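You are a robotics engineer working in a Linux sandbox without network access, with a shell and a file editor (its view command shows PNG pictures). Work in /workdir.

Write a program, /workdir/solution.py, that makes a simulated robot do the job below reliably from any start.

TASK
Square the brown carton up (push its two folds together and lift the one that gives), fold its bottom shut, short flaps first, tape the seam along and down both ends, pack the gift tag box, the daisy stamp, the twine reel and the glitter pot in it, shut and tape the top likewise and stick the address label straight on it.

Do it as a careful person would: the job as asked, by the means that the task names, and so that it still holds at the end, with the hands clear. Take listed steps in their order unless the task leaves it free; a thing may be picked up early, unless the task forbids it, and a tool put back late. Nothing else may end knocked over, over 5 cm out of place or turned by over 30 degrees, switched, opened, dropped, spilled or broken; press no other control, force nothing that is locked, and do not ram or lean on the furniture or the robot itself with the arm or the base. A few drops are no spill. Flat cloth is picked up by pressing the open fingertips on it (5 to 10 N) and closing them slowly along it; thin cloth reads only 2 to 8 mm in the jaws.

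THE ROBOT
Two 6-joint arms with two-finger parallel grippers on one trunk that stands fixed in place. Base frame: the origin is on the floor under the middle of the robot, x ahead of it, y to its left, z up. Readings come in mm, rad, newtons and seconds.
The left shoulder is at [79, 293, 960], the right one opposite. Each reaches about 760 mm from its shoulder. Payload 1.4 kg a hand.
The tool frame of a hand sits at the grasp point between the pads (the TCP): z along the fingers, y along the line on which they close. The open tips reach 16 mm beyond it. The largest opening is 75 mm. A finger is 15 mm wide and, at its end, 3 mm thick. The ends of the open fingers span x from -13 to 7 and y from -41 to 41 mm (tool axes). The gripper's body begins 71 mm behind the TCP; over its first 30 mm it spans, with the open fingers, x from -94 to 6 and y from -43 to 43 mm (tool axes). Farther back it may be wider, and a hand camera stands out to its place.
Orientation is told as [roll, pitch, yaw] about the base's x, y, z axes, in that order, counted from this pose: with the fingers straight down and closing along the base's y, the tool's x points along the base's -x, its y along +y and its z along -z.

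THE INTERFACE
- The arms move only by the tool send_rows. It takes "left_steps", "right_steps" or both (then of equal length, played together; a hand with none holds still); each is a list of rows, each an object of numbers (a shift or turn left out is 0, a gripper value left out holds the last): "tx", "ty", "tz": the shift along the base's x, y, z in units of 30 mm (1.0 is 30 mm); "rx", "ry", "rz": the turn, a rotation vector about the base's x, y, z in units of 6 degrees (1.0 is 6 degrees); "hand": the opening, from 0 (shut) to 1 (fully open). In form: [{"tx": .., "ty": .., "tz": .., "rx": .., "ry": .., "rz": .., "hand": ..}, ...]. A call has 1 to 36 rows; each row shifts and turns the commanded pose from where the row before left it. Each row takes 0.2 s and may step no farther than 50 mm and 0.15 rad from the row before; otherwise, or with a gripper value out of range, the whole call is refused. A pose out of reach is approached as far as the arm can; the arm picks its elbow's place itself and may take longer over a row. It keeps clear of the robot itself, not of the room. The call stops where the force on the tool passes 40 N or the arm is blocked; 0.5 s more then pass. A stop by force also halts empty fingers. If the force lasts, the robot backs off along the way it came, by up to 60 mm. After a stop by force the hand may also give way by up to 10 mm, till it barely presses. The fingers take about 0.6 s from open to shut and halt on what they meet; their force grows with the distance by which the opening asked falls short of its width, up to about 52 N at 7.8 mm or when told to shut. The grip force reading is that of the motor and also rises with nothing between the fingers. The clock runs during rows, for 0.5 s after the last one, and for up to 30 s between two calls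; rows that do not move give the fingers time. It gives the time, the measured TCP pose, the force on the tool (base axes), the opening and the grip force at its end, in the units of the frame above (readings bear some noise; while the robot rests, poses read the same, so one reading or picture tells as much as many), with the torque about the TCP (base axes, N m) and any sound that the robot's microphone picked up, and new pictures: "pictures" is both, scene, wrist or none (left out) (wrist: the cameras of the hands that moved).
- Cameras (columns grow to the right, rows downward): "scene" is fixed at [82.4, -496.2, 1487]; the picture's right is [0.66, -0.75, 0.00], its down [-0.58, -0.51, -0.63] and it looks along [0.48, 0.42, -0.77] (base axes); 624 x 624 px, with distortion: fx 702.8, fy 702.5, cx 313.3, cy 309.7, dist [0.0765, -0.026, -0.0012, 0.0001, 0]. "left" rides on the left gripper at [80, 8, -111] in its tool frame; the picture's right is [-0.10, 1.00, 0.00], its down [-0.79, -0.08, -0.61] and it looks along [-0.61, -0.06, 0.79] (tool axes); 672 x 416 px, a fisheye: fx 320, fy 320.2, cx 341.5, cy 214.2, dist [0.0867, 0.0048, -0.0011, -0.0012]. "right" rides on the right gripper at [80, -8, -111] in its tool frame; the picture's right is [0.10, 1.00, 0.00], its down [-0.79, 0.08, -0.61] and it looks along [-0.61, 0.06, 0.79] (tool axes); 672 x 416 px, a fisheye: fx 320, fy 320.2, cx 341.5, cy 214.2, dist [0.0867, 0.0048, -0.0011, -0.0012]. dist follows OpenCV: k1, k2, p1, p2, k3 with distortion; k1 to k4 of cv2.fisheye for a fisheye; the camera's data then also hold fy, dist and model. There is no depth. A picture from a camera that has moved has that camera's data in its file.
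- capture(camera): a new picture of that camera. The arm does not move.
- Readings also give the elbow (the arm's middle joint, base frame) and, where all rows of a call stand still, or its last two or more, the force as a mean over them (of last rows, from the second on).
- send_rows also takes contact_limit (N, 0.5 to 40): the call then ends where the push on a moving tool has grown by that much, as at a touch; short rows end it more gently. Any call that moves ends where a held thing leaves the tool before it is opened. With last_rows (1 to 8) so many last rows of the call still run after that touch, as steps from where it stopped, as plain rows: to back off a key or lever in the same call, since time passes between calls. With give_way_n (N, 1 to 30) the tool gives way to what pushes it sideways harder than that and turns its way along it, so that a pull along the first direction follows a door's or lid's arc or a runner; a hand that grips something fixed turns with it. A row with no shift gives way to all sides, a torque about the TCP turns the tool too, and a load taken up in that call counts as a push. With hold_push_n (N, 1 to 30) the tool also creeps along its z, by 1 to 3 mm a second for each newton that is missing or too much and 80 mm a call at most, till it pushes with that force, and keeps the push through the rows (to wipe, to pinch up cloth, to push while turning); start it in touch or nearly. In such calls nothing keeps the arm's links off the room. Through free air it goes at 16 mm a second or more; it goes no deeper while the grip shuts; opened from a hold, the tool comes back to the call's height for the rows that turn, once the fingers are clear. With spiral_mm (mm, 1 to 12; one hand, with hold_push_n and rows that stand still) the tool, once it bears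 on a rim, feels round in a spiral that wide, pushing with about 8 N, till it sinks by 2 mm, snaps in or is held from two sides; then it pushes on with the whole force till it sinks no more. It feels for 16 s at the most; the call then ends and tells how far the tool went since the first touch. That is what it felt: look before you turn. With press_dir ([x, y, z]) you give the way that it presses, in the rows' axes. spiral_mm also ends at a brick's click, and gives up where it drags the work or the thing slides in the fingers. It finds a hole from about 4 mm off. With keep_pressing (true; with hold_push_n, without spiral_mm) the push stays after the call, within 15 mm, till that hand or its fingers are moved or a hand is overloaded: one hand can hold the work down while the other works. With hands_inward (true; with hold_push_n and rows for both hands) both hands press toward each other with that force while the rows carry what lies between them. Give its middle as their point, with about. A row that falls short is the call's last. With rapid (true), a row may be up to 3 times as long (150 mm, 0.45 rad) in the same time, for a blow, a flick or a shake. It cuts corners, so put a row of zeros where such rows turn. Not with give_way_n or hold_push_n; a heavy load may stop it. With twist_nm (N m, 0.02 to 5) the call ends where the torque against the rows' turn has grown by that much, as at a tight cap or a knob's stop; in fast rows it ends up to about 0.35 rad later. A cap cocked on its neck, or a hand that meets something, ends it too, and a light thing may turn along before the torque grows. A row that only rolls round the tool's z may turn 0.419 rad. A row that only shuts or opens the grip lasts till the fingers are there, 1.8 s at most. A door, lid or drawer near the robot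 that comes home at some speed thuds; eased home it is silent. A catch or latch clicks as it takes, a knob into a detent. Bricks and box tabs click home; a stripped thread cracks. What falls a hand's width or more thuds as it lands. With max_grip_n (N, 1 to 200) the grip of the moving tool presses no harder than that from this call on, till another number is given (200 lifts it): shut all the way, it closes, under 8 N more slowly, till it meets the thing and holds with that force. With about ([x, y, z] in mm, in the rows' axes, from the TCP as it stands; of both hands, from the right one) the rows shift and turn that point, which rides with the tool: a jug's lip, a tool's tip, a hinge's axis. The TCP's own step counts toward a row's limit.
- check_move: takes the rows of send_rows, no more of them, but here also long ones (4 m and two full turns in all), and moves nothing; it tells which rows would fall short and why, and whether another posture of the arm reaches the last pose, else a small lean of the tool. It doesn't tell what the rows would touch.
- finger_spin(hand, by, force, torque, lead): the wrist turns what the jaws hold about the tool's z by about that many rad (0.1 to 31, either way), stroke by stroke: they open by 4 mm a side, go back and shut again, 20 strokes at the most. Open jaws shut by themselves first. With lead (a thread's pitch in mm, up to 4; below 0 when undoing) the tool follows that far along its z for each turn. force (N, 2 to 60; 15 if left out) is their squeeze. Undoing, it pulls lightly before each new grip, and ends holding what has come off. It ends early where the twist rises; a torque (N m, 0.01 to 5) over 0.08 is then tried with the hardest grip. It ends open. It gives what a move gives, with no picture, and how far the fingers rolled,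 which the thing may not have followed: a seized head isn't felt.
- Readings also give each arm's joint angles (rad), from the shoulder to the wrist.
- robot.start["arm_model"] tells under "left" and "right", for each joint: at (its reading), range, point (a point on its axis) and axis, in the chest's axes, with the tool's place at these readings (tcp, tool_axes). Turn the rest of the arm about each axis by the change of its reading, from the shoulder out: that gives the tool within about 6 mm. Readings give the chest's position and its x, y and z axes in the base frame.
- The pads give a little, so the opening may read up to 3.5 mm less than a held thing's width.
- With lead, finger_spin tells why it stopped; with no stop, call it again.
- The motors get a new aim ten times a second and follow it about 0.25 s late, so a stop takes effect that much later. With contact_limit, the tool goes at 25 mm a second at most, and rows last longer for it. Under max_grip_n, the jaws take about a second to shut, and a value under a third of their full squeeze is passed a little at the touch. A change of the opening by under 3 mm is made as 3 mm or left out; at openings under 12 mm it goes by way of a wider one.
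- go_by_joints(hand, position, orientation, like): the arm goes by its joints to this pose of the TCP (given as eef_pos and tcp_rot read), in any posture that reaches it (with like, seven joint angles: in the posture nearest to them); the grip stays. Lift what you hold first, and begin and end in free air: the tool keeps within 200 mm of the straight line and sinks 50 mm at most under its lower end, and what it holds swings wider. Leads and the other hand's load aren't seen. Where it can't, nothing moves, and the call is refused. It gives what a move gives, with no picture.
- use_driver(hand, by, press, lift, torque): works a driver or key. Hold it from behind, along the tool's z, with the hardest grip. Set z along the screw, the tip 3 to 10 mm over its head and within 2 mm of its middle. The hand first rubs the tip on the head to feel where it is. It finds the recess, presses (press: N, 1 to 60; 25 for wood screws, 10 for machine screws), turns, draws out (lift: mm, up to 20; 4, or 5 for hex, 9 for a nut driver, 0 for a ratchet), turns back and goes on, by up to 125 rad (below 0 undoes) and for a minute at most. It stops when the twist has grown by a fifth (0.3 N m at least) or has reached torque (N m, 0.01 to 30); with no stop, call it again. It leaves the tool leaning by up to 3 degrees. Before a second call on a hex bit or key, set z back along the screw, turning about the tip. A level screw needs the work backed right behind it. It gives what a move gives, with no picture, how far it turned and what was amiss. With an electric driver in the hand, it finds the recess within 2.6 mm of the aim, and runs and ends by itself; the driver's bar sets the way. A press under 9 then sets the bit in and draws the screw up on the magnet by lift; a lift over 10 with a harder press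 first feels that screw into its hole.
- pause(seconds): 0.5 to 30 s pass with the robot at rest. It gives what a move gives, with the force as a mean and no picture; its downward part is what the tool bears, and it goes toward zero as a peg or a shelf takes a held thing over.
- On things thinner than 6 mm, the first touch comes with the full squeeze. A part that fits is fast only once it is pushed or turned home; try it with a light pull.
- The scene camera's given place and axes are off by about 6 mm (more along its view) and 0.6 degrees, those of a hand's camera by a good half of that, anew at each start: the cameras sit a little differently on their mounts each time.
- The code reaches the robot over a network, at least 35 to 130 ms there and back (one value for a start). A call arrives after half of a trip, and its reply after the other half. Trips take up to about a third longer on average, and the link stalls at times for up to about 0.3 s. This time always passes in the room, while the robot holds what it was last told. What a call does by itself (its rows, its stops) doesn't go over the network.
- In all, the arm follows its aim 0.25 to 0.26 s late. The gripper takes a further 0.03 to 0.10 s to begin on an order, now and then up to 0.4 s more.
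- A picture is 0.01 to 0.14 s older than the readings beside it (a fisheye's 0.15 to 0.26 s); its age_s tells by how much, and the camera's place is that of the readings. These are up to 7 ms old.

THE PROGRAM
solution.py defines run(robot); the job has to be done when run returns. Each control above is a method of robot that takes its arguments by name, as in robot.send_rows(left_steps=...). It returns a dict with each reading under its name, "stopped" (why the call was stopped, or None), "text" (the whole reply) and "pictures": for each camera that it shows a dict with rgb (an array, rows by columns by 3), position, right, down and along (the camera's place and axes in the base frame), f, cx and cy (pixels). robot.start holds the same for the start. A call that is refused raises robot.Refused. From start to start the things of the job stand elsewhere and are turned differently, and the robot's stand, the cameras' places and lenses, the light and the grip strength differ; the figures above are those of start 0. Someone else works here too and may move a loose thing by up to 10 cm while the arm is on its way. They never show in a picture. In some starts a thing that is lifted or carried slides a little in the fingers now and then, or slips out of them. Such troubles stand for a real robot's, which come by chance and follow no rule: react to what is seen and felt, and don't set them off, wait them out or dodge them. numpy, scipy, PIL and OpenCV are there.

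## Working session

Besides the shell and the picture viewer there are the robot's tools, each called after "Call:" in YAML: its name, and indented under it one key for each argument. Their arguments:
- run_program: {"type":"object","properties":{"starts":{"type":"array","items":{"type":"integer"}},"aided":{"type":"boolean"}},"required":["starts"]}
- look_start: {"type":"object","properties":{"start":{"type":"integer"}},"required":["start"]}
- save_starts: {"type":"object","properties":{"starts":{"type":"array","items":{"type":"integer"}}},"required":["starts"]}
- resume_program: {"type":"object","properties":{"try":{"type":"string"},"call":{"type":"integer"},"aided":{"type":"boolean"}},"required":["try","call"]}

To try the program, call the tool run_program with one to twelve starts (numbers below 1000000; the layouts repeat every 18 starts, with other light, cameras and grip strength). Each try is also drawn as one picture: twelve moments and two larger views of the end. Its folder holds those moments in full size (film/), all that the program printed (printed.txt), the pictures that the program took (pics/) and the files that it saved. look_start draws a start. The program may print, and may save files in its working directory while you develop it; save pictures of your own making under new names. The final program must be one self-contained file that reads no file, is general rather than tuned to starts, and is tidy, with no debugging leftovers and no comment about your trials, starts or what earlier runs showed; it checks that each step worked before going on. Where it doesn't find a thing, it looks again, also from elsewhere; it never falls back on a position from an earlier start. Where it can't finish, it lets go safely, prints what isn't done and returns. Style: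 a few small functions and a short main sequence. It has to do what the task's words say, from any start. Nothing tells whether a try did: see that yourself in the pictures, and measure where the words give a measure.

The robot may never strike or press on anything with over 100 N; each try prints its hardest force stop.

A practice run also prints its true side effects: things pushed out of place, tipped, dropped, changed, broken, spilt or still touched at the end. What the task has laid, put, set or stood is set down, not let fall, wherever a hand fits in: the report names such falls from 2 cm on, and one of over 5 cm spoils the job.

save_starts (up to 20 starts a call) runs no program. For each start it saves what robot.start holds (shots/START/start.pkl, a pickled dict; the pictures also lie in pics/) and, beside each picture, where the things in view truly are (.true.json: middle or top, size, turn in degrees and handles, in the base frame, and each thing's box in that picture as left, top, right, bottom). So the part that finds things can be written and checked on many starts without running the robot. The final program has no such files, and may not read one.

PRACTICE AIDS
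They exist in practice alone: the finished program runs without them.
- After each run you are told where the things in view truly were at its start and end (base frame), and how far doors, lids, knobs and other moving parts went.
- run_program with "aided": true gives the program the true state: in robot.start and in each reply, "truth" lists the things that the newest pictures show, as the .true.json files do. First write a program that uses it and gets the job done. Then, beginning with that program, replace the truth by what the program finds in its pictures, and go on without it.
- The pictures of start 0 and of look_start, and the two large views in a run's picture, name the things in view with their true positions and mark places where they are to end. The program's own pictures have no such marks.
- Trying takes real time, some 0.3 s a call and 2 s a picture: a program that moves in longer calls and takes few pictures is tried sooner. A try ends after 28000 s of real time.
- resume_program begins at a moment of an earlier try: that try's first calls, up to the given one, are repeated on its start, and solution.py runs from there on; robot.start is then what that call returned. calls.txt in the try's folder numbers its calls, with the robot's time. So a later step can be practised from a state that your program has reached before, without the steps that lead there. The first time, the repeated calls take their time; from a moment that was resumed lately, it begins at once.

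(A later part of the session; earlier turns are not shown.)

```bash
cd /workdir && for r in 100_start3 100_start7 095_start6 095_start11; do echo $r; awk '/===== turn the carton/{p=1} /===== pack/{p=0} p' runs/$r/log.txt | grep -v "fit\|CHECKP\|approach\|plan\|=====" | sed 's/[bflr]b90 //g; s/  */ /g' | cut -c1-110 | head -24; done; cd dev; cat sheet.py | head -30; ls ../runs/100_start9/film | head -20
```

```text
100_start3
[544] located [ 441.8 -114.4 867. ] shear -1.1 moved [0. 0.] err [7.6 1.7 1. ] -0.8 tilt 90 flaps [90. 90. 90.
[544] rehearsed trial [0] 1.6
[556] [ 385. -175. 866.] -38.0 90 lw88 0.0 [-1.6 0. -1.4] [-1.4 0.3 -2.3]
[557] [ 384. -176. 867.] -38.0 90 lw88 0.0 [ 3.5 3.9 -1.7] [-2.5 0.1 -2.5]
[558] [ 393. -179. 867.] -35.0 85 lw88 10.0 [ 5.2 -0.4 9.3] [-0.6 -0.5 -4.7]
[559] [ 405. -180. 864.] -32.0 79 lw88 20.0 [ 4.3 -4.4 14.4] [ 0.6 -1.1 -8.6]
[560] [ 418. -178. 860.] -32.0 71 lw88 30.0 [-0.8 -8.2 13.1] [ 0.9 -1.1 -13.6]
[561] [ 433. -178. 850.] -29.0 61 lw88 40.0 [-3.6 -8.1 7.9] [ 0.4 1.5 -14. ]
[562] [ 449. -170. 829.] -26.0 45 lw88 50.0 [-1.3 -5. 1.5] [ 0.9 1.2 -7.5]
[563] [ 466. -161. 809.] -24.0 33 lw88 60.0 [-2.5 -3.6 -1.1] [-0.6 0.4 -4.8]
[564] [ 471. -150. 789.] -23.0 23 lw88 70.0 [-1.9 -3.4 -1.4] [-0.4 2.1 -4.5]
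[565] [ 475. -139. 770.] -24.0 15 ft3 lw88 76.0 [ 2.8 -2.7 3.6] [1.3 0.9 2.9]
[566] [ 478. -130. 756.] -25.0 8 ft3 lw88 82.0 [ 2.1 -4. 4.4] [3.8 3.3 4.9]
[567] [ 477. -135. 756.] -26.0 7 ft2 lw88 87.0 [ 0.1 -1.8 -6.3] [0. 0.7 4.3]
[568] [ 478. -137. 742.] -26.0 0 lw88 90.0 [ 0.7 -2.1 -0.4] [0.2 1.1 3.3]
[569] [ 477. -137. 742.] -26.0 0 lw88 90.0 [-1.6 -0.9 2.8] [ 0.3 0.3 -0.2]
[572] located [ 488.1 -138.3 818.5] shear 2.2 moved [13.9 0.1] err [ 8.5 -0. -0.2] 0.0 tilt 0 flaps [0. 0. 0. 
[577] pinched [2.7]
[578] [522. -33. 799.] -27.0 76 lw88 raised [ 3.7 -1.8 7.4]
[579] [517. -47. 793.] -26.0 90 bt3 lw88 stood [ 0.2 -4.8 -5.7]
[584] located [ 494.6 -119.1 793. ] shear 2.3 moved [6.5 0.2] err [7.3 0.3 1. ] 0.1 tilt 90 flaps [0. 0. 0. 0.
100_start7
[429] located [ 459.7 -122.2 867. ] shear 0.1 moved [0.3 0.1] err [10. 3.1 1. ] -0.4 tilt 90 flaps [90. 90. 90
[429] rehearsed trial [0] 2.7
[442] [ 399. -183. 866.] -41.0 90 lb91 lw89 0.0 [-0.2 -1.5 0.3] [-1.3 0.4 0.7]
[443] [ 398. -184. 868.] -41.0 90 lb91 lw89 0.0 [ 2.4 1.9 -1.9] [-2.2 0.4 -0.2]
[444] [ 394. -191. 866.] -38.0 89 lb91 lw89 10.0 [ 4.3 -2.4 10.7] [ 0.6 -1.9 -1.2]
[445] [ 393. -197. 866.] -36.0 85 lb91 lw89 20.0 [ 1.7 -7. 16.5] [ 0.5 -0.9 -8.2]
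[446] [ 390. -200. 866.] -36.0 82 lb91 lw89 30.0 [ -5.4 -11.8 18.1] [ 3.8 -1.2 -15.7]
[447] [ 390. -203. 855.] -31.0 65 lb91 lw89 40.0 [ -8.3 -15.5 24.7] [ 5.7 -0.6 -10.6]
[448] [ 395. -203. 834.] -29.0 47 lb91 lw89 50.0 [ -8.9 -10. 11. ] [ 3.5 0.8 -5.7]
[449] [ 401. -200. 811.] -27.0 32 lw89 60.0 [-5.5 -3.5 2.3] [ 0.5 0.6 -2.9]
[450] [ 405. -189. 790.] -27.0 22 lw89 70.0 [-5. -4.7 1.2] [ 2. 0.4 -3. ]
[451] [ 409. -176. 774.] -27.0 15 lw89 76.0 [-8.7 -8.5 2.5] [3. 0.2 4.7]
[452] [ 411. -170. 768.] -27.0 10 lw89 82.0 [-14.6 -7.9 -5.2] [7.5 3.4 3.8]
[453] [ 411. -172. 766.] -28.0 10 lw89 87.0 [-17.2 -6.2 -17.2] [ 2.8 -2.6 2.4]
[454] [ 408. -177. 752.] -27.0 7 ft4 lw89 90.0 [ -8.6 -1.9 -11.4] [ 1.8 -4.6 2.6]
[455] [ 408. -171. 742.] -27.0 0 lw89 90.0 [-1.2 -1.6 2.9] [ 0.4 -1. 1.6]
[458] located [ 417.8 -169.2 818.5] shear 1.4 moved [23.3 0.4] err [ 8.1 2.6 -0.2] 0.0 tilt 0 flaps [0. 0. 0. 
[464] pinched [2.8]
[465] [463. -65. 803.] -26.0 76 lw89 raised [ 2.9 -0.5 7.1]
[466] [461. -81. 792.] -26.0 90 bt10 lw89 stood [-3.2 -3.2 -3.6]
[473] located [ 440.2 -145.3 793. ] shear 0.6 moved [9.5 1.3] err [9.1 2.5 1. ] -0.2 tilt 90 flaps [0. 0. 0. 0
095_start6
[443] located [ 454.4 -125.9 867. ] shear -0.0 moved [0.2 0.2] err [-2.6 6.7 1. ] -0.6 tilt 90 flaps [90. 90. 
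[443] rehearsed trial [0] 2.7
[456] [ 406. -191. 866.] -41.0 90 lw89 0.0 [2.2 0.2 4.4] [ 0.2 -0.5 -0.1]
[457] [ 405. -192. 866.] -41.0 90 lw89 0.0 [3.8 0.9 4.3] [-1. -0.6 -0.4]
[458] [ 408. -193. 866.] -39.0 87 lw89 10.0 [ 5.2 -2.6 12.7] [ 1.4 -1.5 -2.7]
[459] [ 414. -192. 866.] -36.0 85 lw89 20.0 [ 1. -6.6 13.5] [ 2.5 -2. -8.7]
[460] [ 417. -190. 866.] -35.0 84 ft-3 lw89 30.0 [ -4.4 -14. 24.7] [ 6.5 -2.2 -18.1]
[461] [ 420. -188. 866.] -35.0 83 ft-5 lw89 40.0 [-10.1 -22.1 31.7] [ 10.6 0. -24.4]
[462] [ 423. -184. 866.] -37.0 84 ft-6 lw89 50.0 [-21.2 -30.8 31.9] [ 14.9 2.4 -28.7]
[463] [ 427. -179. 866.] -40.0 81 ft-9 lw89 60.0 [-35.9 -38.2 27.5] [ 18.8 5.1 -31.9]
[464] [ 432. -184. 809.] -37.0 31 ft4 70.0 [-20.9 -19.2 11.4] [ 2.4 6.1 -4.9]
[465] [ 428. -180. 797.] -33.0 29 ft6 76.0 [-21.5 -25.8 11.8] [ 3.9 15.1 11.2]
[466] [ 434. -174. 797.] -32.0 28 ft6 82.0 [-33.3 -34.2 -1.8] [ 5.1 21. 5.6]
[467] [ 434. -175. 796.] -33.0 29 ft6 87.0 [-38.9 -39.2 -11.9] [ 0.1 14. 3.7]
[468] [ 425. -192. 796.] -33.0 29 ft6 90.0 [-33.4 -27.5 -19.3] [-0.6 11.7 4. ]
[469] [ 408. -208. 801.] -29.0 27 90.0 [-8.6 -9.7 -0.5] [3.7 6.2 9.1]
[472] located [ 405.5 -218.6 818.5] shear 1.7 moved [120.7 2.4] err [-3.6 7.3 -0.2] 0.3 tilt 0 flaps [0. 0. 0.
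[477] pinched [2.8]
[478] [509. -33. 804.] -25.0 76 lw89 raised [ 3.3 -1. 6. ]
[479] [507. -49. 792.] -24.0 90 bt3 lw89 stood [-3. -4.6 -3.6]
095_start11
[474] located [ 461.3 -126.9 867. ] shear -1.6 moved [0. 0.1] err [-5.4 -8.6 1. ] -0.9 tilt 90 flaps [90. 90. 
[474] rehearsed trial [0] 2.7
[487] [ 414. -174. 866.] -41.0 90 lw88 0.0 [-1.5 -2.1 1.7] [ 0.4 -0.8 -0.9]
[488] [ 412. -177. 866.] -42.0 90 lw88 0.0 [ 4.6 5.6 -0.3] [-1.5 -0.3 -1.4]
[489] [ 414. -180. 866.] -38.0 87 lw88 10.0 [ 7.7 -0.7 17.4] [ 0.5 -2.5 -4.3]
[490] [ 418. -183. 865.] -36.0 82 lw88 20.0 [ 4.5 -4.8 21.6] [ 1.1 -2.2 -9.9]
[491] [ 421. -185. 865.] -35.0 80 lw88 30.0 [ -0.3 -11.9 28.9] [ 4.2 -2.5 -16.9]
[492] [ 423. -185. 864.] -35.0 77 lw88 40.0 [ -9.4 -18.9 29.9] [ 6.8 -1.8 -20.3]
[493] [ 425. -187. 849.] -35.0 59 lw88 50.0 [-12.4 -16. 23.8] [ 9.8 -0.4 -10. ]
[494] [ 437. -186. 820.] -31.0 39 lw88 60.0 [-9. -8.4 9.6] [ 4.6 -0.1 -3.9]
[495] [ 445. -175. 795.] -31.0 26 lw88 70.0 [-4. -3.8 2.3] [ 2.2 -0. -1.8]
[496] [ 446. -165. 779.] -29.0 20 ft5 lw88 76.0 [-3.5 -5.7 2. ] [5.4 1.6 4.8]
[497] [ 451. -158. 772.] -30.0 16 ft4 lw88 82.0 [-8.1 -5. -6.7] [9.1 5.5 5. ]
[498] [ 453. -155. 767.] -29.0 14 ft4 lw88 87.0 [-12.1 -3.8 -14.9] [ 4.2 -0.1 4.3]
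[499] [ 453. -153. 750.] -29.0 7 ft5 lw88 90.0 [-7.1 -0. -7.3] [ 2.5 -3.2 4.2]
[500] [ 454. -146. 742.] -29.0 0 lw88 90.0 [-3.5 -1.5 8.9] [ 2.1 -0.1 3.4]
[503] located [ 449.9 -155.8 818.5] shear 2.3 moved [22.4 1.8] err [-6.8 -8.3 -0.2] 0.1 tilt 0 flaps [0. 0. 0.
[509] pinched [2.6]
[510] [512. -42. 801.] -27.0 76 bt-2 lw88 raised [ 2.2 -2.8 6.4]
[511] [511. -51. 792.] -26.0 90 bt9 lw88 stood [-5.5 -8.9 -4. ]
from common import *
# sheet.py RUN pattern [crop] [size] [cols]
d=rundir(sys.argv[1]);pats=sys.argv[2].split(',')
fs=[]
for f in sorted(glob.glob(d+'/v_*.pkl')):
    n=int(os.path.basename(f)[2:6])
    for p in pats:
        if (('-' in p and int(p.split('-')[0])<=n<=int(p.split('-')[1])) if '-' in p else (n==int(p) if p.isdigit() else p in os.path.basename(f))): fs.append(f);break
crop=[int(x) for x in sys.argv[3].split(',')] if len(sys.argv)>3 else [60,60,560,560]
size=int(sys.argv[4]) if len(sys.argv)>4 else 380
cols=int(sys.argv[5]) if len(sys.argv)>5 else 4
g=load();ims=[]
for f in fs[:24]:
    v=loadview(g,f);im=v.rgb.copy()
    if os.environ.get('DRAW') and (v.info.get('seen') or v.info['carton']):
        c=v.info.get('seen') or v.info['carton'];b=c.blocks();o,p,_,_=g['outline'](v,b)
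        for px in v.project(g['on_blocks'](b,o,p)): cv2.circle(im,tuple(map(int,px)),1,(0,255,255),-1)
    if im.shape[0]==624: im=im[crop[1]:crop[3],crop[0]:crop[2]]
    im=cv2.resize(im,(size,int(size*im.shape[0]/im.shape[1])),interpolation=cv2.INTER_AREA if size<im.shape[1] else cv2.INTER_CUBIC)
    cv2.putText(im,os.path.basename(f)[2:-4],(3,14),0,.5,(255,255,0),1);ims.append(im)
save('a',grid(ims,min(cols,len(ims))));print(d,len(fs))
00_0s.png
01_110s.png
02_252s.png
03_406s.png
04_561s.png
05_635s.png
06_685s.png
07_795s.png
08_854s.png
09_879s.png
10_892s.png
11_907s.png
```

```bash
cd /workdir; ls; wc -l src/*; cat src/a_geom.py src/b_arm.py src/b_room.py
```

```text
__pycache__
build.sh
dev
go.sh
lg.sh
pics
runs
shots
solution.py
src
start0
truthtab.py
v
   151 src/a_geom.py
   163 src/b_arm.py
   195 src/b_room.py
   223 src/c_rig.py
   162 src/d_mat.py
    64 src/e_cal.py
   144 src/e_find.py
    54 src/f_a_model.py
   158 src/f_b_see.py
   302 src/f_c_fold.py
   181 src/g_gun.py
    94 src/h_pack.py
    63 src/i_label.py
   273 src/y_job.py
    11 src/z_run.py
  2238 total
import copy
import itertools
import re

import cv2
import numpy as np
from scipy import ndimage, stats
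from scipy.optimize import least_squares
from scipy.spatial import cKDTree
from scipy.spatial.transform import Rotation

TABLE = 740.0
X, Y, Z = np.eye(3)
DOWN = np.diag([-1.0, 1.0, -1.0])


class Trouble(Exception):
    """A step could not be done."""


# ---------------------------------------------------------------- geometry

def vec(*values):
    return np.array(values, float)


def unit(v):
    return v / np.linalg.norm(v, axis=-1, keepdims=True)


def turn(axis, degrees):
    """The rotation about an axis by one angle, or by each of many."""
    K, a = np.cross(np.eye(3), axis), np.radians(degrees)[..., None, None]
    return np.eye(3) + np.sin(a) * K + (1 - np.cos(a)) * (K @ K)


def rotvec(R):
    return Rotation.from_matrix(R).as_rotvec()


def pose(p=(0, 0, 0), R=np.eye(3)):
    T = np.zeros(np.broadcast_shapes(np.shape(p)[:-1], R.shape[:-2]) + (4, 4))
    T[..., :3, :3], T[..., :3, 3], T[..., 3, 3] = R, p, 1
    return T


def inv(T):
    return np.linalg.inv(T)


def apply(T, points):
    return np.asarray(points, float) @ T[:3, :3].T + T[:3, 3]


def nudge(six):
    """The small motion given by a shift (mm) and a rotation vector (rad)."""
    return pose(six[:3], Rotation.from_rotvec(six[3:6]).as_matrix())


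def flat_pose(x, y, degrees, z=TABLE):
    return pose(np.stack(np.broadcast_arrays(x, y, z), -1), turn(Z, degrees))


def heading(T):
    return np.degrees(np.arctan2(T[1, 0], T[0, 0]))


def wrap(degrees, period=360):
    return (degrees + period / 2) % period - period / 2


def between(A, B, share):
    R = Rotation.from_rotvec(share * rotvec(B[:3, :3] @ A[:3, :3].T)).as_matrix() @ A[:3, :3]
    return pose(A[:3, 3] + share * (B[:3, 3] - A[:3, 3]), R)


def slide(start, goal, shares):
    return np.array([between(start, goal, share) for share in shares])


def gap(A, B):
    """Distance (mm) and angle (degrees) from one pose to another."""
    return vec(np.linalg.norm(B[:3, 3] - A[:3, 3]), np.degrees(np.linalg.norm(rotvec(B[:3, :3] @ A[:3, :3].T))))


def within(A, B, mm, degrees):
    return all(gap(A, B) < (mm, degrees))


class View:
    """A picture with the lens and the place of its camera."""

    def __init__(self, picture, T=None, gains=1):
        self.rgb = picture["rgb"]
        self.tint(gains)
        self.focal = vec(picture["f"], picture["fy"])
        self.centre = vec(picture["cx"], picture["cy"])
        self.dist = np.array(picture["dist"], float)
        self.fisheye = picture["model"] == "fisheye"
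        axes = np.column_stack([picture[k] for k in ("right", "down", "along")])
        self.told = pose(picture["position"], Rotation.from_matrix(axes).as_matrix())
        self.T = self.told if T is None else T
        self.clear = np.ones(self.rgb.shape[:2], np.float32)

    def tint(self, gains):
        self.rgb = np.clip(self.rgb * np.float32(gains), 0, 255).astype(np.uint8)

    def cover(self, centres, radii):
        """Marks the parts of the picture that these balls hide."""
        for pixel, size in zip(self.project(centres), radii * self.focal[0] / np.linalg.norm(centres - self.T[:3, 3], axis=1)):
            cv2.circle(self.clear, tuple(map(int, pixel)), int(size), 0, -1)

    def project(self, points, T=None):
        """Pixels of points; those behind the camera land far outside the picture."""
        p = apply(inv(self.T if T is None else T), points)
        x, y, z = p[..., 0], p[..., 1], p[..., 2]
        k = self.dist
        if self.fisheye:
            r = np.hypot(x, y) + 1e-9
            a = np.arctan2(r, z)
            s = a * (1 + k[0] * a**2 + k[1] * a**4 + k[2] * a**6 + k[3] * a**8) / r
            u, v, seen = x * s, y * s, a < 1.35
        else:
            x, y = x / np.maximum(z, 1), y / np.maximum(z, 1)
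            r2 = x * x + y * y
            s = 1 + k[0] * r2 + k[1] * r2**2 + k[4] * r2**3
            u = x * s + 2 * k[2] * x * y + k[3] * (r2 + 2 * x * x)
            v = y * s + k[2] * (r2 + 2 * y * y) + 2 * k[3] * x * y
            seen = r2 < 1.2
        return np.where(seen[..., None], np.stack([u, v], -1) * self.focal + self.centre, -9999.0)

    def rays(self, pixels):
        K = vec(self.focal[0], 0, self.centre[0], 0, self.focal[1], self.centre[1], 0, 0, 1).reshape(3, 3)
        undistort = cv2.fisheye.undistortPoints if self.fisheye else cv2.undistortPoints
        xy = undistort(np.asarray(pixels, float).reshape(-1, 1, 2), K, self.dist).reshape(-1, 2)
        return unit(np.column_stack([xy, np.ones(len(xy))])) @ self.T[:3, :3].T

    def at_height(self, pixels, z):
        d = self.rays(pixels)
        return self.T[:3, 3] + d * ((z - self.T[2, 3]) / d[:, 2:])

    def sample(self, image, points, T=None):
        px = self.project(points, T).astype(np.float32)
        px = px.reshape(px.shape[0], -1, 2)
        out = cv2.remap(image, px[..., 0], px[..., 1], cv2.INTER_LINEAR)
        return out.reshape(np.shape(points)[:-1] + image.shape[2:])

    def rectify(self, image, plane, xs, ys):
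        """The image as it falls on the x-y plane of a frame: rows follow ys, columns xs."""
        gx, gy = np.meshgrid(xs, ys)
        return self.sample(image, apply(plane, np.stack([gx, gy, 0 * gx], -1)))


# ---------------------------------------------------------------- arms

LINKS = vec([0, 0, 0], [20, 0, 0], [0, 0, 264], [245, 0, 60], [74, 0, 0], [0, 0, 0])
AXES = vec(Z, Y, Y, Y, Z, X)
FLANGE = pose((166.3, 0, -44), vec([0, 0, 1], [0, 1, 0], [-1, 0, 0]))
LOW = vec(-2.5, -1.536, -1.536, -1.536, -1.536, -2.06)
HIGH = vec(2.5, 2.06, 1.483, 1.536, 1.536, 2.06)
MASSES = vec(0, 1.3, 0.9, 0.46, 0.35, 0.8)
CENTRES = vec([0, 0, 0], [0, 0, 132], [125, 0, 55], [60, 0, 0], [10, 0, 0], [80, 0, 0])
SAG = np.radians([0.07, 0.07, 0.06, 0.3, 0.45, 0.45])
STIFFNESS = vec(80, 80, 80, 10, 10, 10)
FRICTION = np.radians([0.22, 0.55, 0.4, 0.4, 0.35, 0.35])
TIP = vec(-3, 0, 16)
# Spread of an arm's unknowns: joint offsets, camera mount, stand, sag.
SPREAD = np.r_[np.radians([0.4, 0.4, 0.4, 2.5, 2.5, 2.5]), [2.5] * 3, [0.005] * 3, 15, 15, 3, 0.001, 0.001, 0.006, SAG * 0.3]


class Arm:
    """One arm: its kinematics, the errors of its readings and the pose that it was last told."""

    def __init__(self, side):
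        self.side = side
        self.sign = 1 if side == "right" else -1
        self.base = vec(60, -300 * self.sign, 960)
        self.aim = None
        self.opening = 1.0
        self.errors, self.gains = np.zeros(len(SPREAD)), 1
        self.goal, self.push, self.slack = None, np.zeros(3), np.zeros(6)
        self.unload()

    def unload(self):
        """Forgets what the hand holds: its name, the grip on it, where it was taken, the balls that cover it and its weight."""
        self.load = self.grip = self.taken_at = None
        self.held, self.weight, self.weight_at, self.point = np.zeros((0, 4)), 0.0, TIP, TIP

    def read(self, reply):
        def get(name):
            return np.array(reply[f"{self.side}_{name}"], float)

        self.reading = pose(get("eef_pos"), Rotation.from_euler("xyz", get("tcp_rot")).as_matrix() @ DOWN)
        self.force, self.width = get("wrist_force"), float(get("gripper_width"))
        q = get("joint angles")
        self.q = vec(self.sign * q[0], q[1], q[3] - np.pi / 2, q[4], self.sign * (np.pi / 2 - q[5]), self.sign * q[6])
        if self.aim is None:
            self.aim = self.goal = self.reading
            self.wanted = self.q

    def frames(self, q):
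        """The poses of the six links and of the tool."""
        out = [pose(self.base)]
        for k in range(6):
            out.append(out[-1] @ pose(LINKS[k], turn(AXES[k], np.degrees(q[..., k]))))
        return out[1:] + [out[-1] @ FLANGE]

    def joints(self, T):
        """Joint angles for tool poses, and their least distance from a limit (negative: out of reach)."""
        W = T @ inv(FLANGE)
        x, y, z = np.moveaxis(W[..., :3, 3] - self.base, -1, 0)
        yaw = np.arctan2(y, x)
        R = turn(Z, -np.degrees(yaw)) @ W[..., :3, :3]
        swing = np.arcsin(np.clip(R[..., 1, 0], -1, 1))
        pitch = (np.arctan2(-R[..., 2, 0], R[..., 0, 0]) + np.pi / 2) % (2 * np.pi) - np.pi / 2
        roll = np.arctan2(-R[..., 1, 2], R[..., 1, 1])
        r, h = np.hypot(x, y) - 20 - 74 * np.cos(pitch), z + 74 * np.sin(pitch)
        upper, fore, span = 264.0, np.hypot(245, 60), np.hypot(r, h)
        bend = np.arccos(np.clip((span**2 - upper**2 - fore**2) / (2 * upper * fore), -1, 1))
        shoulder = np.arctan2(r, h) - np.arctan2(fore * np.sin(bend), upper + fore * np.cos(bend))
        elbow = bend - np.arctan2(245, 60)
        q = np.stack([yaw, shoulder, elbow, pitch - shoulder - elbow, swing, roll], -1)
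        low, high = LOW + np.maximum(self.errors[:6], 0), HIGH + np.minimum(self.errors[:6], 0)
        return q, np.minimum(np.minimum(q - low, high - q).min(-1), (upper + fore - 2 - span) / 100)

    def weight_torques(self, q):
        frames = np.array(self.frames(q)[:6])
        centres = np.einsum("nij,nj->ni", frames[:, :3, :3], CENTRES) + frames[:, :3, 3]
        outer = np.triu(np.ones((6, 6))) * MASSES
        moments = outer @ centres - outer.sum(1)[:, None] * frames[:, :3, 3]
        return np.einsum("ni,nij,nj->n", np.cross(moments, -0.00981 * Z), frames[:, :3, :3], AXES)

    def true(self, told=None, errors=None):
        """Where the tool really is when it reads the pose told."""
        e = self.errors if errors is None else errors
        q = self.joints(self.reading if told is None else told)[0]
        T = self.frames(q + e[:6] + (SAG + e[18:]) * self.weight_torques(q))[-1]
        return pose(self.base) @ nudge(e[12:18]) @ pose(-self.base) @ T

    def told(self, T):
        """The reading at which the tool really has the pose T."""
        told = T
        for _ in range(3):
            told = told @ inv(self.true(told)) @ T
        return told

    def torques(self, q):
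        """The joint torques (N m) that the push and the thing held ask for."""
        return (self.levers(q, self.point) @ self.push + self.levers(q, self.weight_at) @ Z * self.weight) / 1000

    def command(self, T, push):
        """The pose to tell, so that the soft joints bring the tool to T and it pushes there with this force."""
        q = self.joints(self.told(T))[0]
        self.slack = np.clip(self.slack + 4 * (q - self.wanted), -FRICTION, FRICTION)
        self.goal, self.push, self.wanted = T, push, q
        if push.any():
            self.push = push * min(self.strength(q, unit(push)) / np.linalg.norm(push), 1)
        return self.frames(q + self.slack + self.torques(q) * (1 / STIFFNESS + SAG))[-1]

    def levers(self, q, point):
        """How a point of the tool moves (mm) as each joint turns."""
        frames = np.stack(self.frames(q), -3)
        axes = np.einsum("...nij,nj->...ni", frames[..., :6, :3, :3], AXES)
        return np.cross(axes, (frames[..., 6:, :3, :3] @ point + frames[..., 6:, :3, 3]) - frames[..., :6, :3, 3])

    def strength(self, q, way):
        """The hardest push (N) for which the hand does not trail its command so far that the arm counts as blocked."""
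        turns = self.levers(q, self.point) @ way * (1 / STIFFNESS + SAG) / 1000
        give = np.linalg.norm(np.einsum("...n,...ni->...i", turns, self.levers(q, np.zeros(3))), axis=-1)
        return 72 / np.maximum(give - 2.5, 2.5)

    def accept(self):
        """Takes the place at which the hand has come to rest in free air as the one that was asked for."""
        self.goal, self.push = self.now(), np.zeros(3)
        self.wanted = self.joints(self.told(self.goal))[0]
        self.aim = self.command(self.goal, self.push)

    def now(self):
        """Where the tool really is, with the give of the links under its load."""
        return self.true(self.frames(self.q - SAG * self.torques(self.q))[-1])

    def lag(self):
        """How far the working point is short of its goal, and the further push that would take it there."""
        levers = self.levers(self.q, self.point)
        short = apply(self.goal, self.point) - apply(self.now(), self.point)
        return short, np.linalg.solve(levers.T * (1 / STIFFNESS + SAG) @ levers / 1000 + np.eye(3), short)

    def camera(self, view, reading, errors=None):
        e = self.errors if errors is None else errors
        return self.true(reading, e) @ inv(reading) @ view.told @ nudge(e[6:12])

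    def margin(self, T):
        return self.joints(T)[1]

    def bearing(self, p):
        return np.degrees(np.arctan2(p[1] - self.base[1], p[0] - self.base[0]))


def facing(along, camera_side):
    """The tool's axes with the fingers along one direction and the camera on the given side."""
    z = unit(vec(*along))
    x = unit(camera_side - z * (z @ camera_side))
    return np.column_stack([x, np.cross(z, x), z])


def tip_at(point, R):
    return pose(point - R @ TIP, R)


def touch(points, normals, R):
    """Poses in which the end of the shut fingers lies on surfaces, and how steeply the fingers' sides rise from them."""
    x, y, z = np.moveaxis(np.einsum("...ij,...i->...j", R, normals), -1, 0)
    corner = np.stack([10 * np.tanh(5 * x), 3 * np.tanh(5 * y), 0 * z], -1)
    return tip_at(points + np.einsum("...ij,...j->...i", R, corner), R), -z - 0.75 * np.maximum(x, 0) - 0.2 * np.abs(y)


# ---------------------------------------------------------------- keeping clear

# Balls (x, y, z, radius) that cover the arm: one open finger, the hand, the wrist and the two long links.
FINGER = vec([-7, 2, 13, 3], [3, 2, 13, 3], [-13, 3, 3, 4], [2, 3, 3, 5], [-21, 5, -9, 6], [1, 5, -9, 6], [-10, 6, -16, 7],
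             [-33, 7, -25, 8], [-1, 7, -25, 8], [-18, 8, -32, 9], [-48, 10, -42, 11], [-3, 10, -42, 11], [-26, 12, -52, 13],
             [-80, 13, -62, 14], [-56, 14, -62, 15], [-6, 14, -62, 15])
HAND = vec(*[[x, y, -78, 18] for x in (-79, -44, -9) for y in (-30, 0, 30)], [-84, 0, -102, 16], [-44, 0, -108, 31], [-44, 0, -138, 31],
           [0, 0, -124, 9], [20, 0, -124, 9], [40, 0, -124, 9], [60, 0, -124, 9], [87, 0, -123, 22])
WRIST = vec([0, 0, 0, 42], [45, 0, 10, 42], [55, 0, 65, 45])
FOREARM = vec([0, 0, 0, 50], [60, 0, 55, 40], [120, 0, 60, 38], [180, 0, 60, 38])
UPPER_ARM = vec([0, 0, 70, 45], [0, 0, 135, 45], [0, 0, 200, 45])

# Boxes (two corners each) that cover the things, each in its own frame. The table and the room have the mat's frame.
TABLE_EDGE = -245
SHAPES = {"table": [((TABLE_EDGE, -900, -200), (500, 640, 0))],
          "room": [((-1500, 630, -700), (700, 900, 1500)), ((70, 400, 0), (330, 630, 130)), ((130, -700, 0), (400, -430, 100))],
          "trunk": [((-300, -400, 0), (170, 400, 900)), ((-900, -900, 1380), (1200, 900, 1900))],
          "leaflet": [((0, -230, 0), (150, 230, 360))], "tray": [((-92, -92, 0), (92, 92, 14))],
          "feeder": [((-34, -62, -75), (88, 62, 1))], "label": [((-57, -38, -2), (0, 38, 3))],
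          "gun": [((-153, -27, -29), (-20, -5, 16)), ((-15, -33, -29), (89, 64, 29)), ((80, -60, -29), (154, 30, 27))],
          "gift tag box": [((-35, -22.5, 0), (35, 22.5, 28))], "daisy stamp": [((-25, -18, 0), (25, 18, 25))],
          "twine reel": [((-20, -20, 0), (20, 20, 34))], "glitter pot": [((-18, -18, 0), (18, 18, 34))]}


def balls(arm, q, opening=None):
    """Centres and radii of the balls that cover an arm and what it holds."""
    parts = {6: np.vstack([FINGER, FINGER * (1, -1, 1, 1), HAND, arm.held]), 3: WRIST, 2: FOREARM, 1: UPPER_ARM}
    frames = arm.frames(q)
    centres = [part[:, :3] @ np.swapaxes(frames[k][..., :3, :3], -1, -2) + frames[k][..., None, :3, 3] for k, part in parts.items()]
    apart = 37.5 * np.asarray(arm.opening if opening is None else opening)[..., None, None] * frames[6][..., None, :3, 1]
    centres[0][..., :32, :] += apart * np.repeat((1, -1), 16)[:, None]
    return np.concatenate(centres, -2), np.concatenate([part[:, 3] for part in parts.values()])


def block(T, low, high):
    """A box between two corners in a frame."""
    low, high = vec(*low), vec(*high)
    return inv(T @ pose((low + high) / 2)).astype(np.float32), np.abs(high - low).astype(np.float32) / 2


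def blocks_of(name, T):
    return [block(T, low, high) for low, high in SHAPES[name]]


def distances(points, blocks):
    """Signed distance of each point from the nearest block."""
    points, least = points.astype(np.float32), np.float32(1e3)
    for T, half in blocks:
        beyond = np.abs(points @ np.swapaxes(T[..., :3, :3], -1, -2) + T[..., None, :3, 3]) - half
        outside = np.maximum(beyond, 0)
        deepest = np.maximum(np.maximum(beyond[..., 0], beyond[..., 1]), beyond[..., 2])
        least = np.minimum(least, np.sqrt(np.einsum("...i,...i", outside, outside)) + np.minimum(deepest, 0))
    return least


def arm_blocks(arm, T=None, opening=None):
    """Blocks that cover an arm, for the other one to avoid."""
    frames = arm.frames(arm.joints(arm.goal if T is None else T)[0])
    wide = 37.5 * (arm.opening if opening is None else opening)
    return [block(frames[6], (-25, -wide - 8, -12), (8, wide + 8, 16)), block(frames[6], (-55, -wide - 20, -45), (8, wide + 20, -12)),
            block(frames[6], (-94, -wide - 30, -112), (8, wide + 30, -45)), block(frames[6], (-75, -30, -166), (-13, 30, -112)),
            block(frames[6], (-13, -20, -142), (105, 20, -104)), block(frames[3], (-38, -38, -38), (98, 38, 105)),
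            block(frames[2], (-40, -38, 0), (245, 38, 98)), block(frames[1], (-45, -45, 0), (45, 45, 300))]


def room_left(arm, q, blocks, opening=None, touching=False):
    """The least gap between an arm and the blocks. At work, the fingertips may touch and the rest needs ever more room."""
    centres, radii = balls(arm, q, opening)
    if touching:
        radii = radii + np.r_[np.tile(np.clip((4 - FINGER[:, 2]) * 0.1, -8, 6) - 12 * (FINGER[:, 2] > 0), 2), np.full(len(radii) - 32, 6)]
    return (distances(centres, blocks) - radii).min(-1)


def orientations(step=15):
    """Tool axes in all directions that point level or downward, each at all rolls."""
    leans = [turn(Z, spin) @ turn(Y, -lean) @ turn(Z, -spin) for lean in range(0, 106, step * 2 // 3)
             for spin in np.linspace(0, 360, int(360 / step * np.sin(np.radians(lean))) + 1, endpoint=False)]
    return (np.array(leans)[:, None] @ turn(Z, np.arange(0, 360, step)) @ DOWN).reshape(-1, 3, 3)


ORIENTATIONS = orientations()
DOWNWARD = ORIENTATIONS[ORIENTATIONS[:, 2, 2] < -0.3]
TURNS, NEIGHBOURS = cKDTree(DOWNWARD.reshape(-1, 9)).query(DOWNWARD.reshape(-1, 9), 19)
TURNS = 15 * TURNS**2


def rate(arm, paths, blocks, opening=None, touching=True):
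    """Marks for paths (path, step, pose) by their distance from the joints' limits and from things: below 0 is no good."""
    q, margin = arm.joints(paths)
    marks = (margin.min(1) - 0.04) * 60
    marks[np.abs(np.diff(q, axis=1)).max((1, 2), initial=0) > 1.5] = -99
    good = marks > (0 if (marks > 1).sum() > 20 else -2)
    marks[~good] -= 50
    if good.any():
        gaps = room_left(arm, q[good], blocks, opening, touching).min(1)
        worst = np.minimum(marks[good], gaps)
        marks[good] = np.where(worst < 0, worst, 1 / (1 / (np.abs(marks[good]) + 1e-3) + 1 / (np.abs(gaps) + 1e-3) + 0.05))
    return marks


def route(arm, goal, blocks, want=30):
    """Joint angles on a clear way from where the arm is to the goal: direct, or by one or two places in between."""
    start, end = arm.joints(arm.goal)[0], arm.joints(goal)[0]
    ends = room_left(arm, np.array([start, end]), blocks)
    spread = 0

    def clear(a, b, count=70):
        q = a[..., None, :] + np.linspace(0, 1, count)[:, None] * (b - a)[..., None, :]
        need = np.minimum(*[least - 2 + 90 * (1 - spread) * np.abs(q - at).max(-1) for least, at in zip(ends, (start, end))])
        return (room_left(arm, q, blocks) > np.minimum(need, want * (1 - spread))).all(-1)

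    if clear(start, end):
        return [end]
    rng = np.random.default_rng(0)
    for spread in (0.1, 0.2, 0.3, 0.45, 0.6, 0.75):
        hands = arm.frames(start + rng.choice((0, 0, 0.2, 0.5, 0.8, 1, 1), (240, 1)) * (end - start))[-1]
        lifts = rng.normal(0, 100 * spread, (240, 3)) + rng.random((240, 1)) * (120 + 300 * spread) * Z
        turns = Rotation.from_rotvec(rng.normal(0, spread, (240, 3))).as_matrix()
        vias, margin = arm.joints(pose(lifts) @ hands @ pose(-60 * rng.random((240, 1)) * Z, turns))
        vias = vias[margin > 0.08]
        vias = vias[room_left(arm, vias, blocks) > want * (1 - spread)]
        firsts, lasts = vias[clear(start, vias, 15)], vias[clear(vias, end, 15)]
        ways = [(a, b) for a in firsts for b in lasts]
        ways.sort(key=lambda way: np.linalg.norm(np.diff([start, *way, end], axis=0) * (2, 2, 2, 1, 1, 0.5), axis=1).sum())
        for a, b in ways[:80]:
            if clear(a, b, 15) and clear(a, b) and clear(start, a) and clear(b, end):
                return [a, b, end]
    raise Trouble(f"the {arm.side} arm found no clear way")


# A plan is (merit, mark, path): the mark tells how much room the path leaves, the merit also counts what it costs.

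def best(arm, paths, blocks, opening, cost=0):
    """The plan for the best of many paths for a hand at work."""
    marks = rate(arm, paths, blocks, opening)
    merits = np.where(marks > 0, 100 + marks - cost, marks - np.asarray(cost) / 10)
    k = np.argmax(merits)
    return merits[k], marks[k], paths[k]


def cheapest(costs, stiffness):
    """The total cost and the chain of neighbouring tool axes, one a step, that costs least."""
    totals, sources = costs[:, 0], []
    for cost in costs.T[1:]:
        ways = totals[NEIGHBOURS] + stiffness * TURNS
        sources.append(np.take_along_axis(NEIGHBOURS, ways.argmin(1)[:, None], 1)[:, 0])
        totals = ways.min(1) + cost
    chosen = [totals.argmin()]
    for source in reversed(sources):
        chosen.insert(0, source[chosen[0]])
    return totals.min(), chosen


def smoothest(arm, poses, blocks, opening, costs, stiffness=1):
    """The plan that takes at each step one of the poses (axes, step), keeping clear and turning little."""
    steps = np.arange(poses.shape[1])
    blocks = [[(T[k] if T.ndim > 2 else T, half) for T, half in blocks] for k in steps]
    marks = np.column_stack([rate(arm, poses[:, k:k + 1], blocks[k], opening) for k in steps])
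    costs = costs + np.where(marks > 0, 10 / (np.abs(marks) + 0.5), 30 - 20 * marks)
    for _ in range(25):
        total, chosen = cheapest(costs, stiffness)
        path, marked = poses[chosen, steps], marks[chosen, steps]
        turns = {k: rate(arm, slide(poses[chosen[k - 1], k], path[k], (0.3, 0.7))[None], blocks[k], opening)[0] for k in steps[1:] if chosen[k] != chosen[k - 1]}
        cuts = [k for k, mark in turns.items() if mark < 0.7 * marked[k - 1:k + 1].min()]
        if not cuts or marked.min() < -3:
            break
        for k in cuts:
            costs[chosen[k - 1:k + 1], (k - 1, k)] += 2
    return 100 - total - 10 * len(cuts), min([*marked, *turns.values()]), path


def near(wanted, degrees):
    """The tool axes within an angle of the wanted ones, and how far off each is."""
    offs = np.degrees(np.linalg.norm(rotvec(ORIENTATIONS @ wanted.T), axis=1))
    return np.concatenate([[wanted], ORIENTATIONS[offs < degrees]]), np.r_[0, offs[offs < degrees]]


def weakness(arm, T, push, way=-Z):
    """By how many newtons a hand in these poses falls short of pushing so hard."""
    return np.maximum(push - arm.strength(arm.joints(T)[0], way), 0)


def above(arm, T, height):
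    """Poses so much higher, leaning outward as far as the wrist needs."""
    out = T[..., :3, 3] - arm.base
    leans = Rotation.from_rotvec((np.radians([0, 5, 10, 15])[:, None] * unit(np.cross(out, Z))[..., None, :]).reshape(-1, 3)).as_matrix()
    poses = pose(T[..., None, :3, 3] + height * Z, leans.reshape(T.shape[:-2] + (4, 3, 3)) @ T[..., None, :3, :3])
    least = np.minimum(arm.margin(poses), 0.11).argmax(-1)
    return np.take_along_axis(poses, least[..., None, None, None], -3)[..., 0, :, :]


def lifted(T):
    return pose(40 * Z) @ T @ pose(-20 * Z)
```

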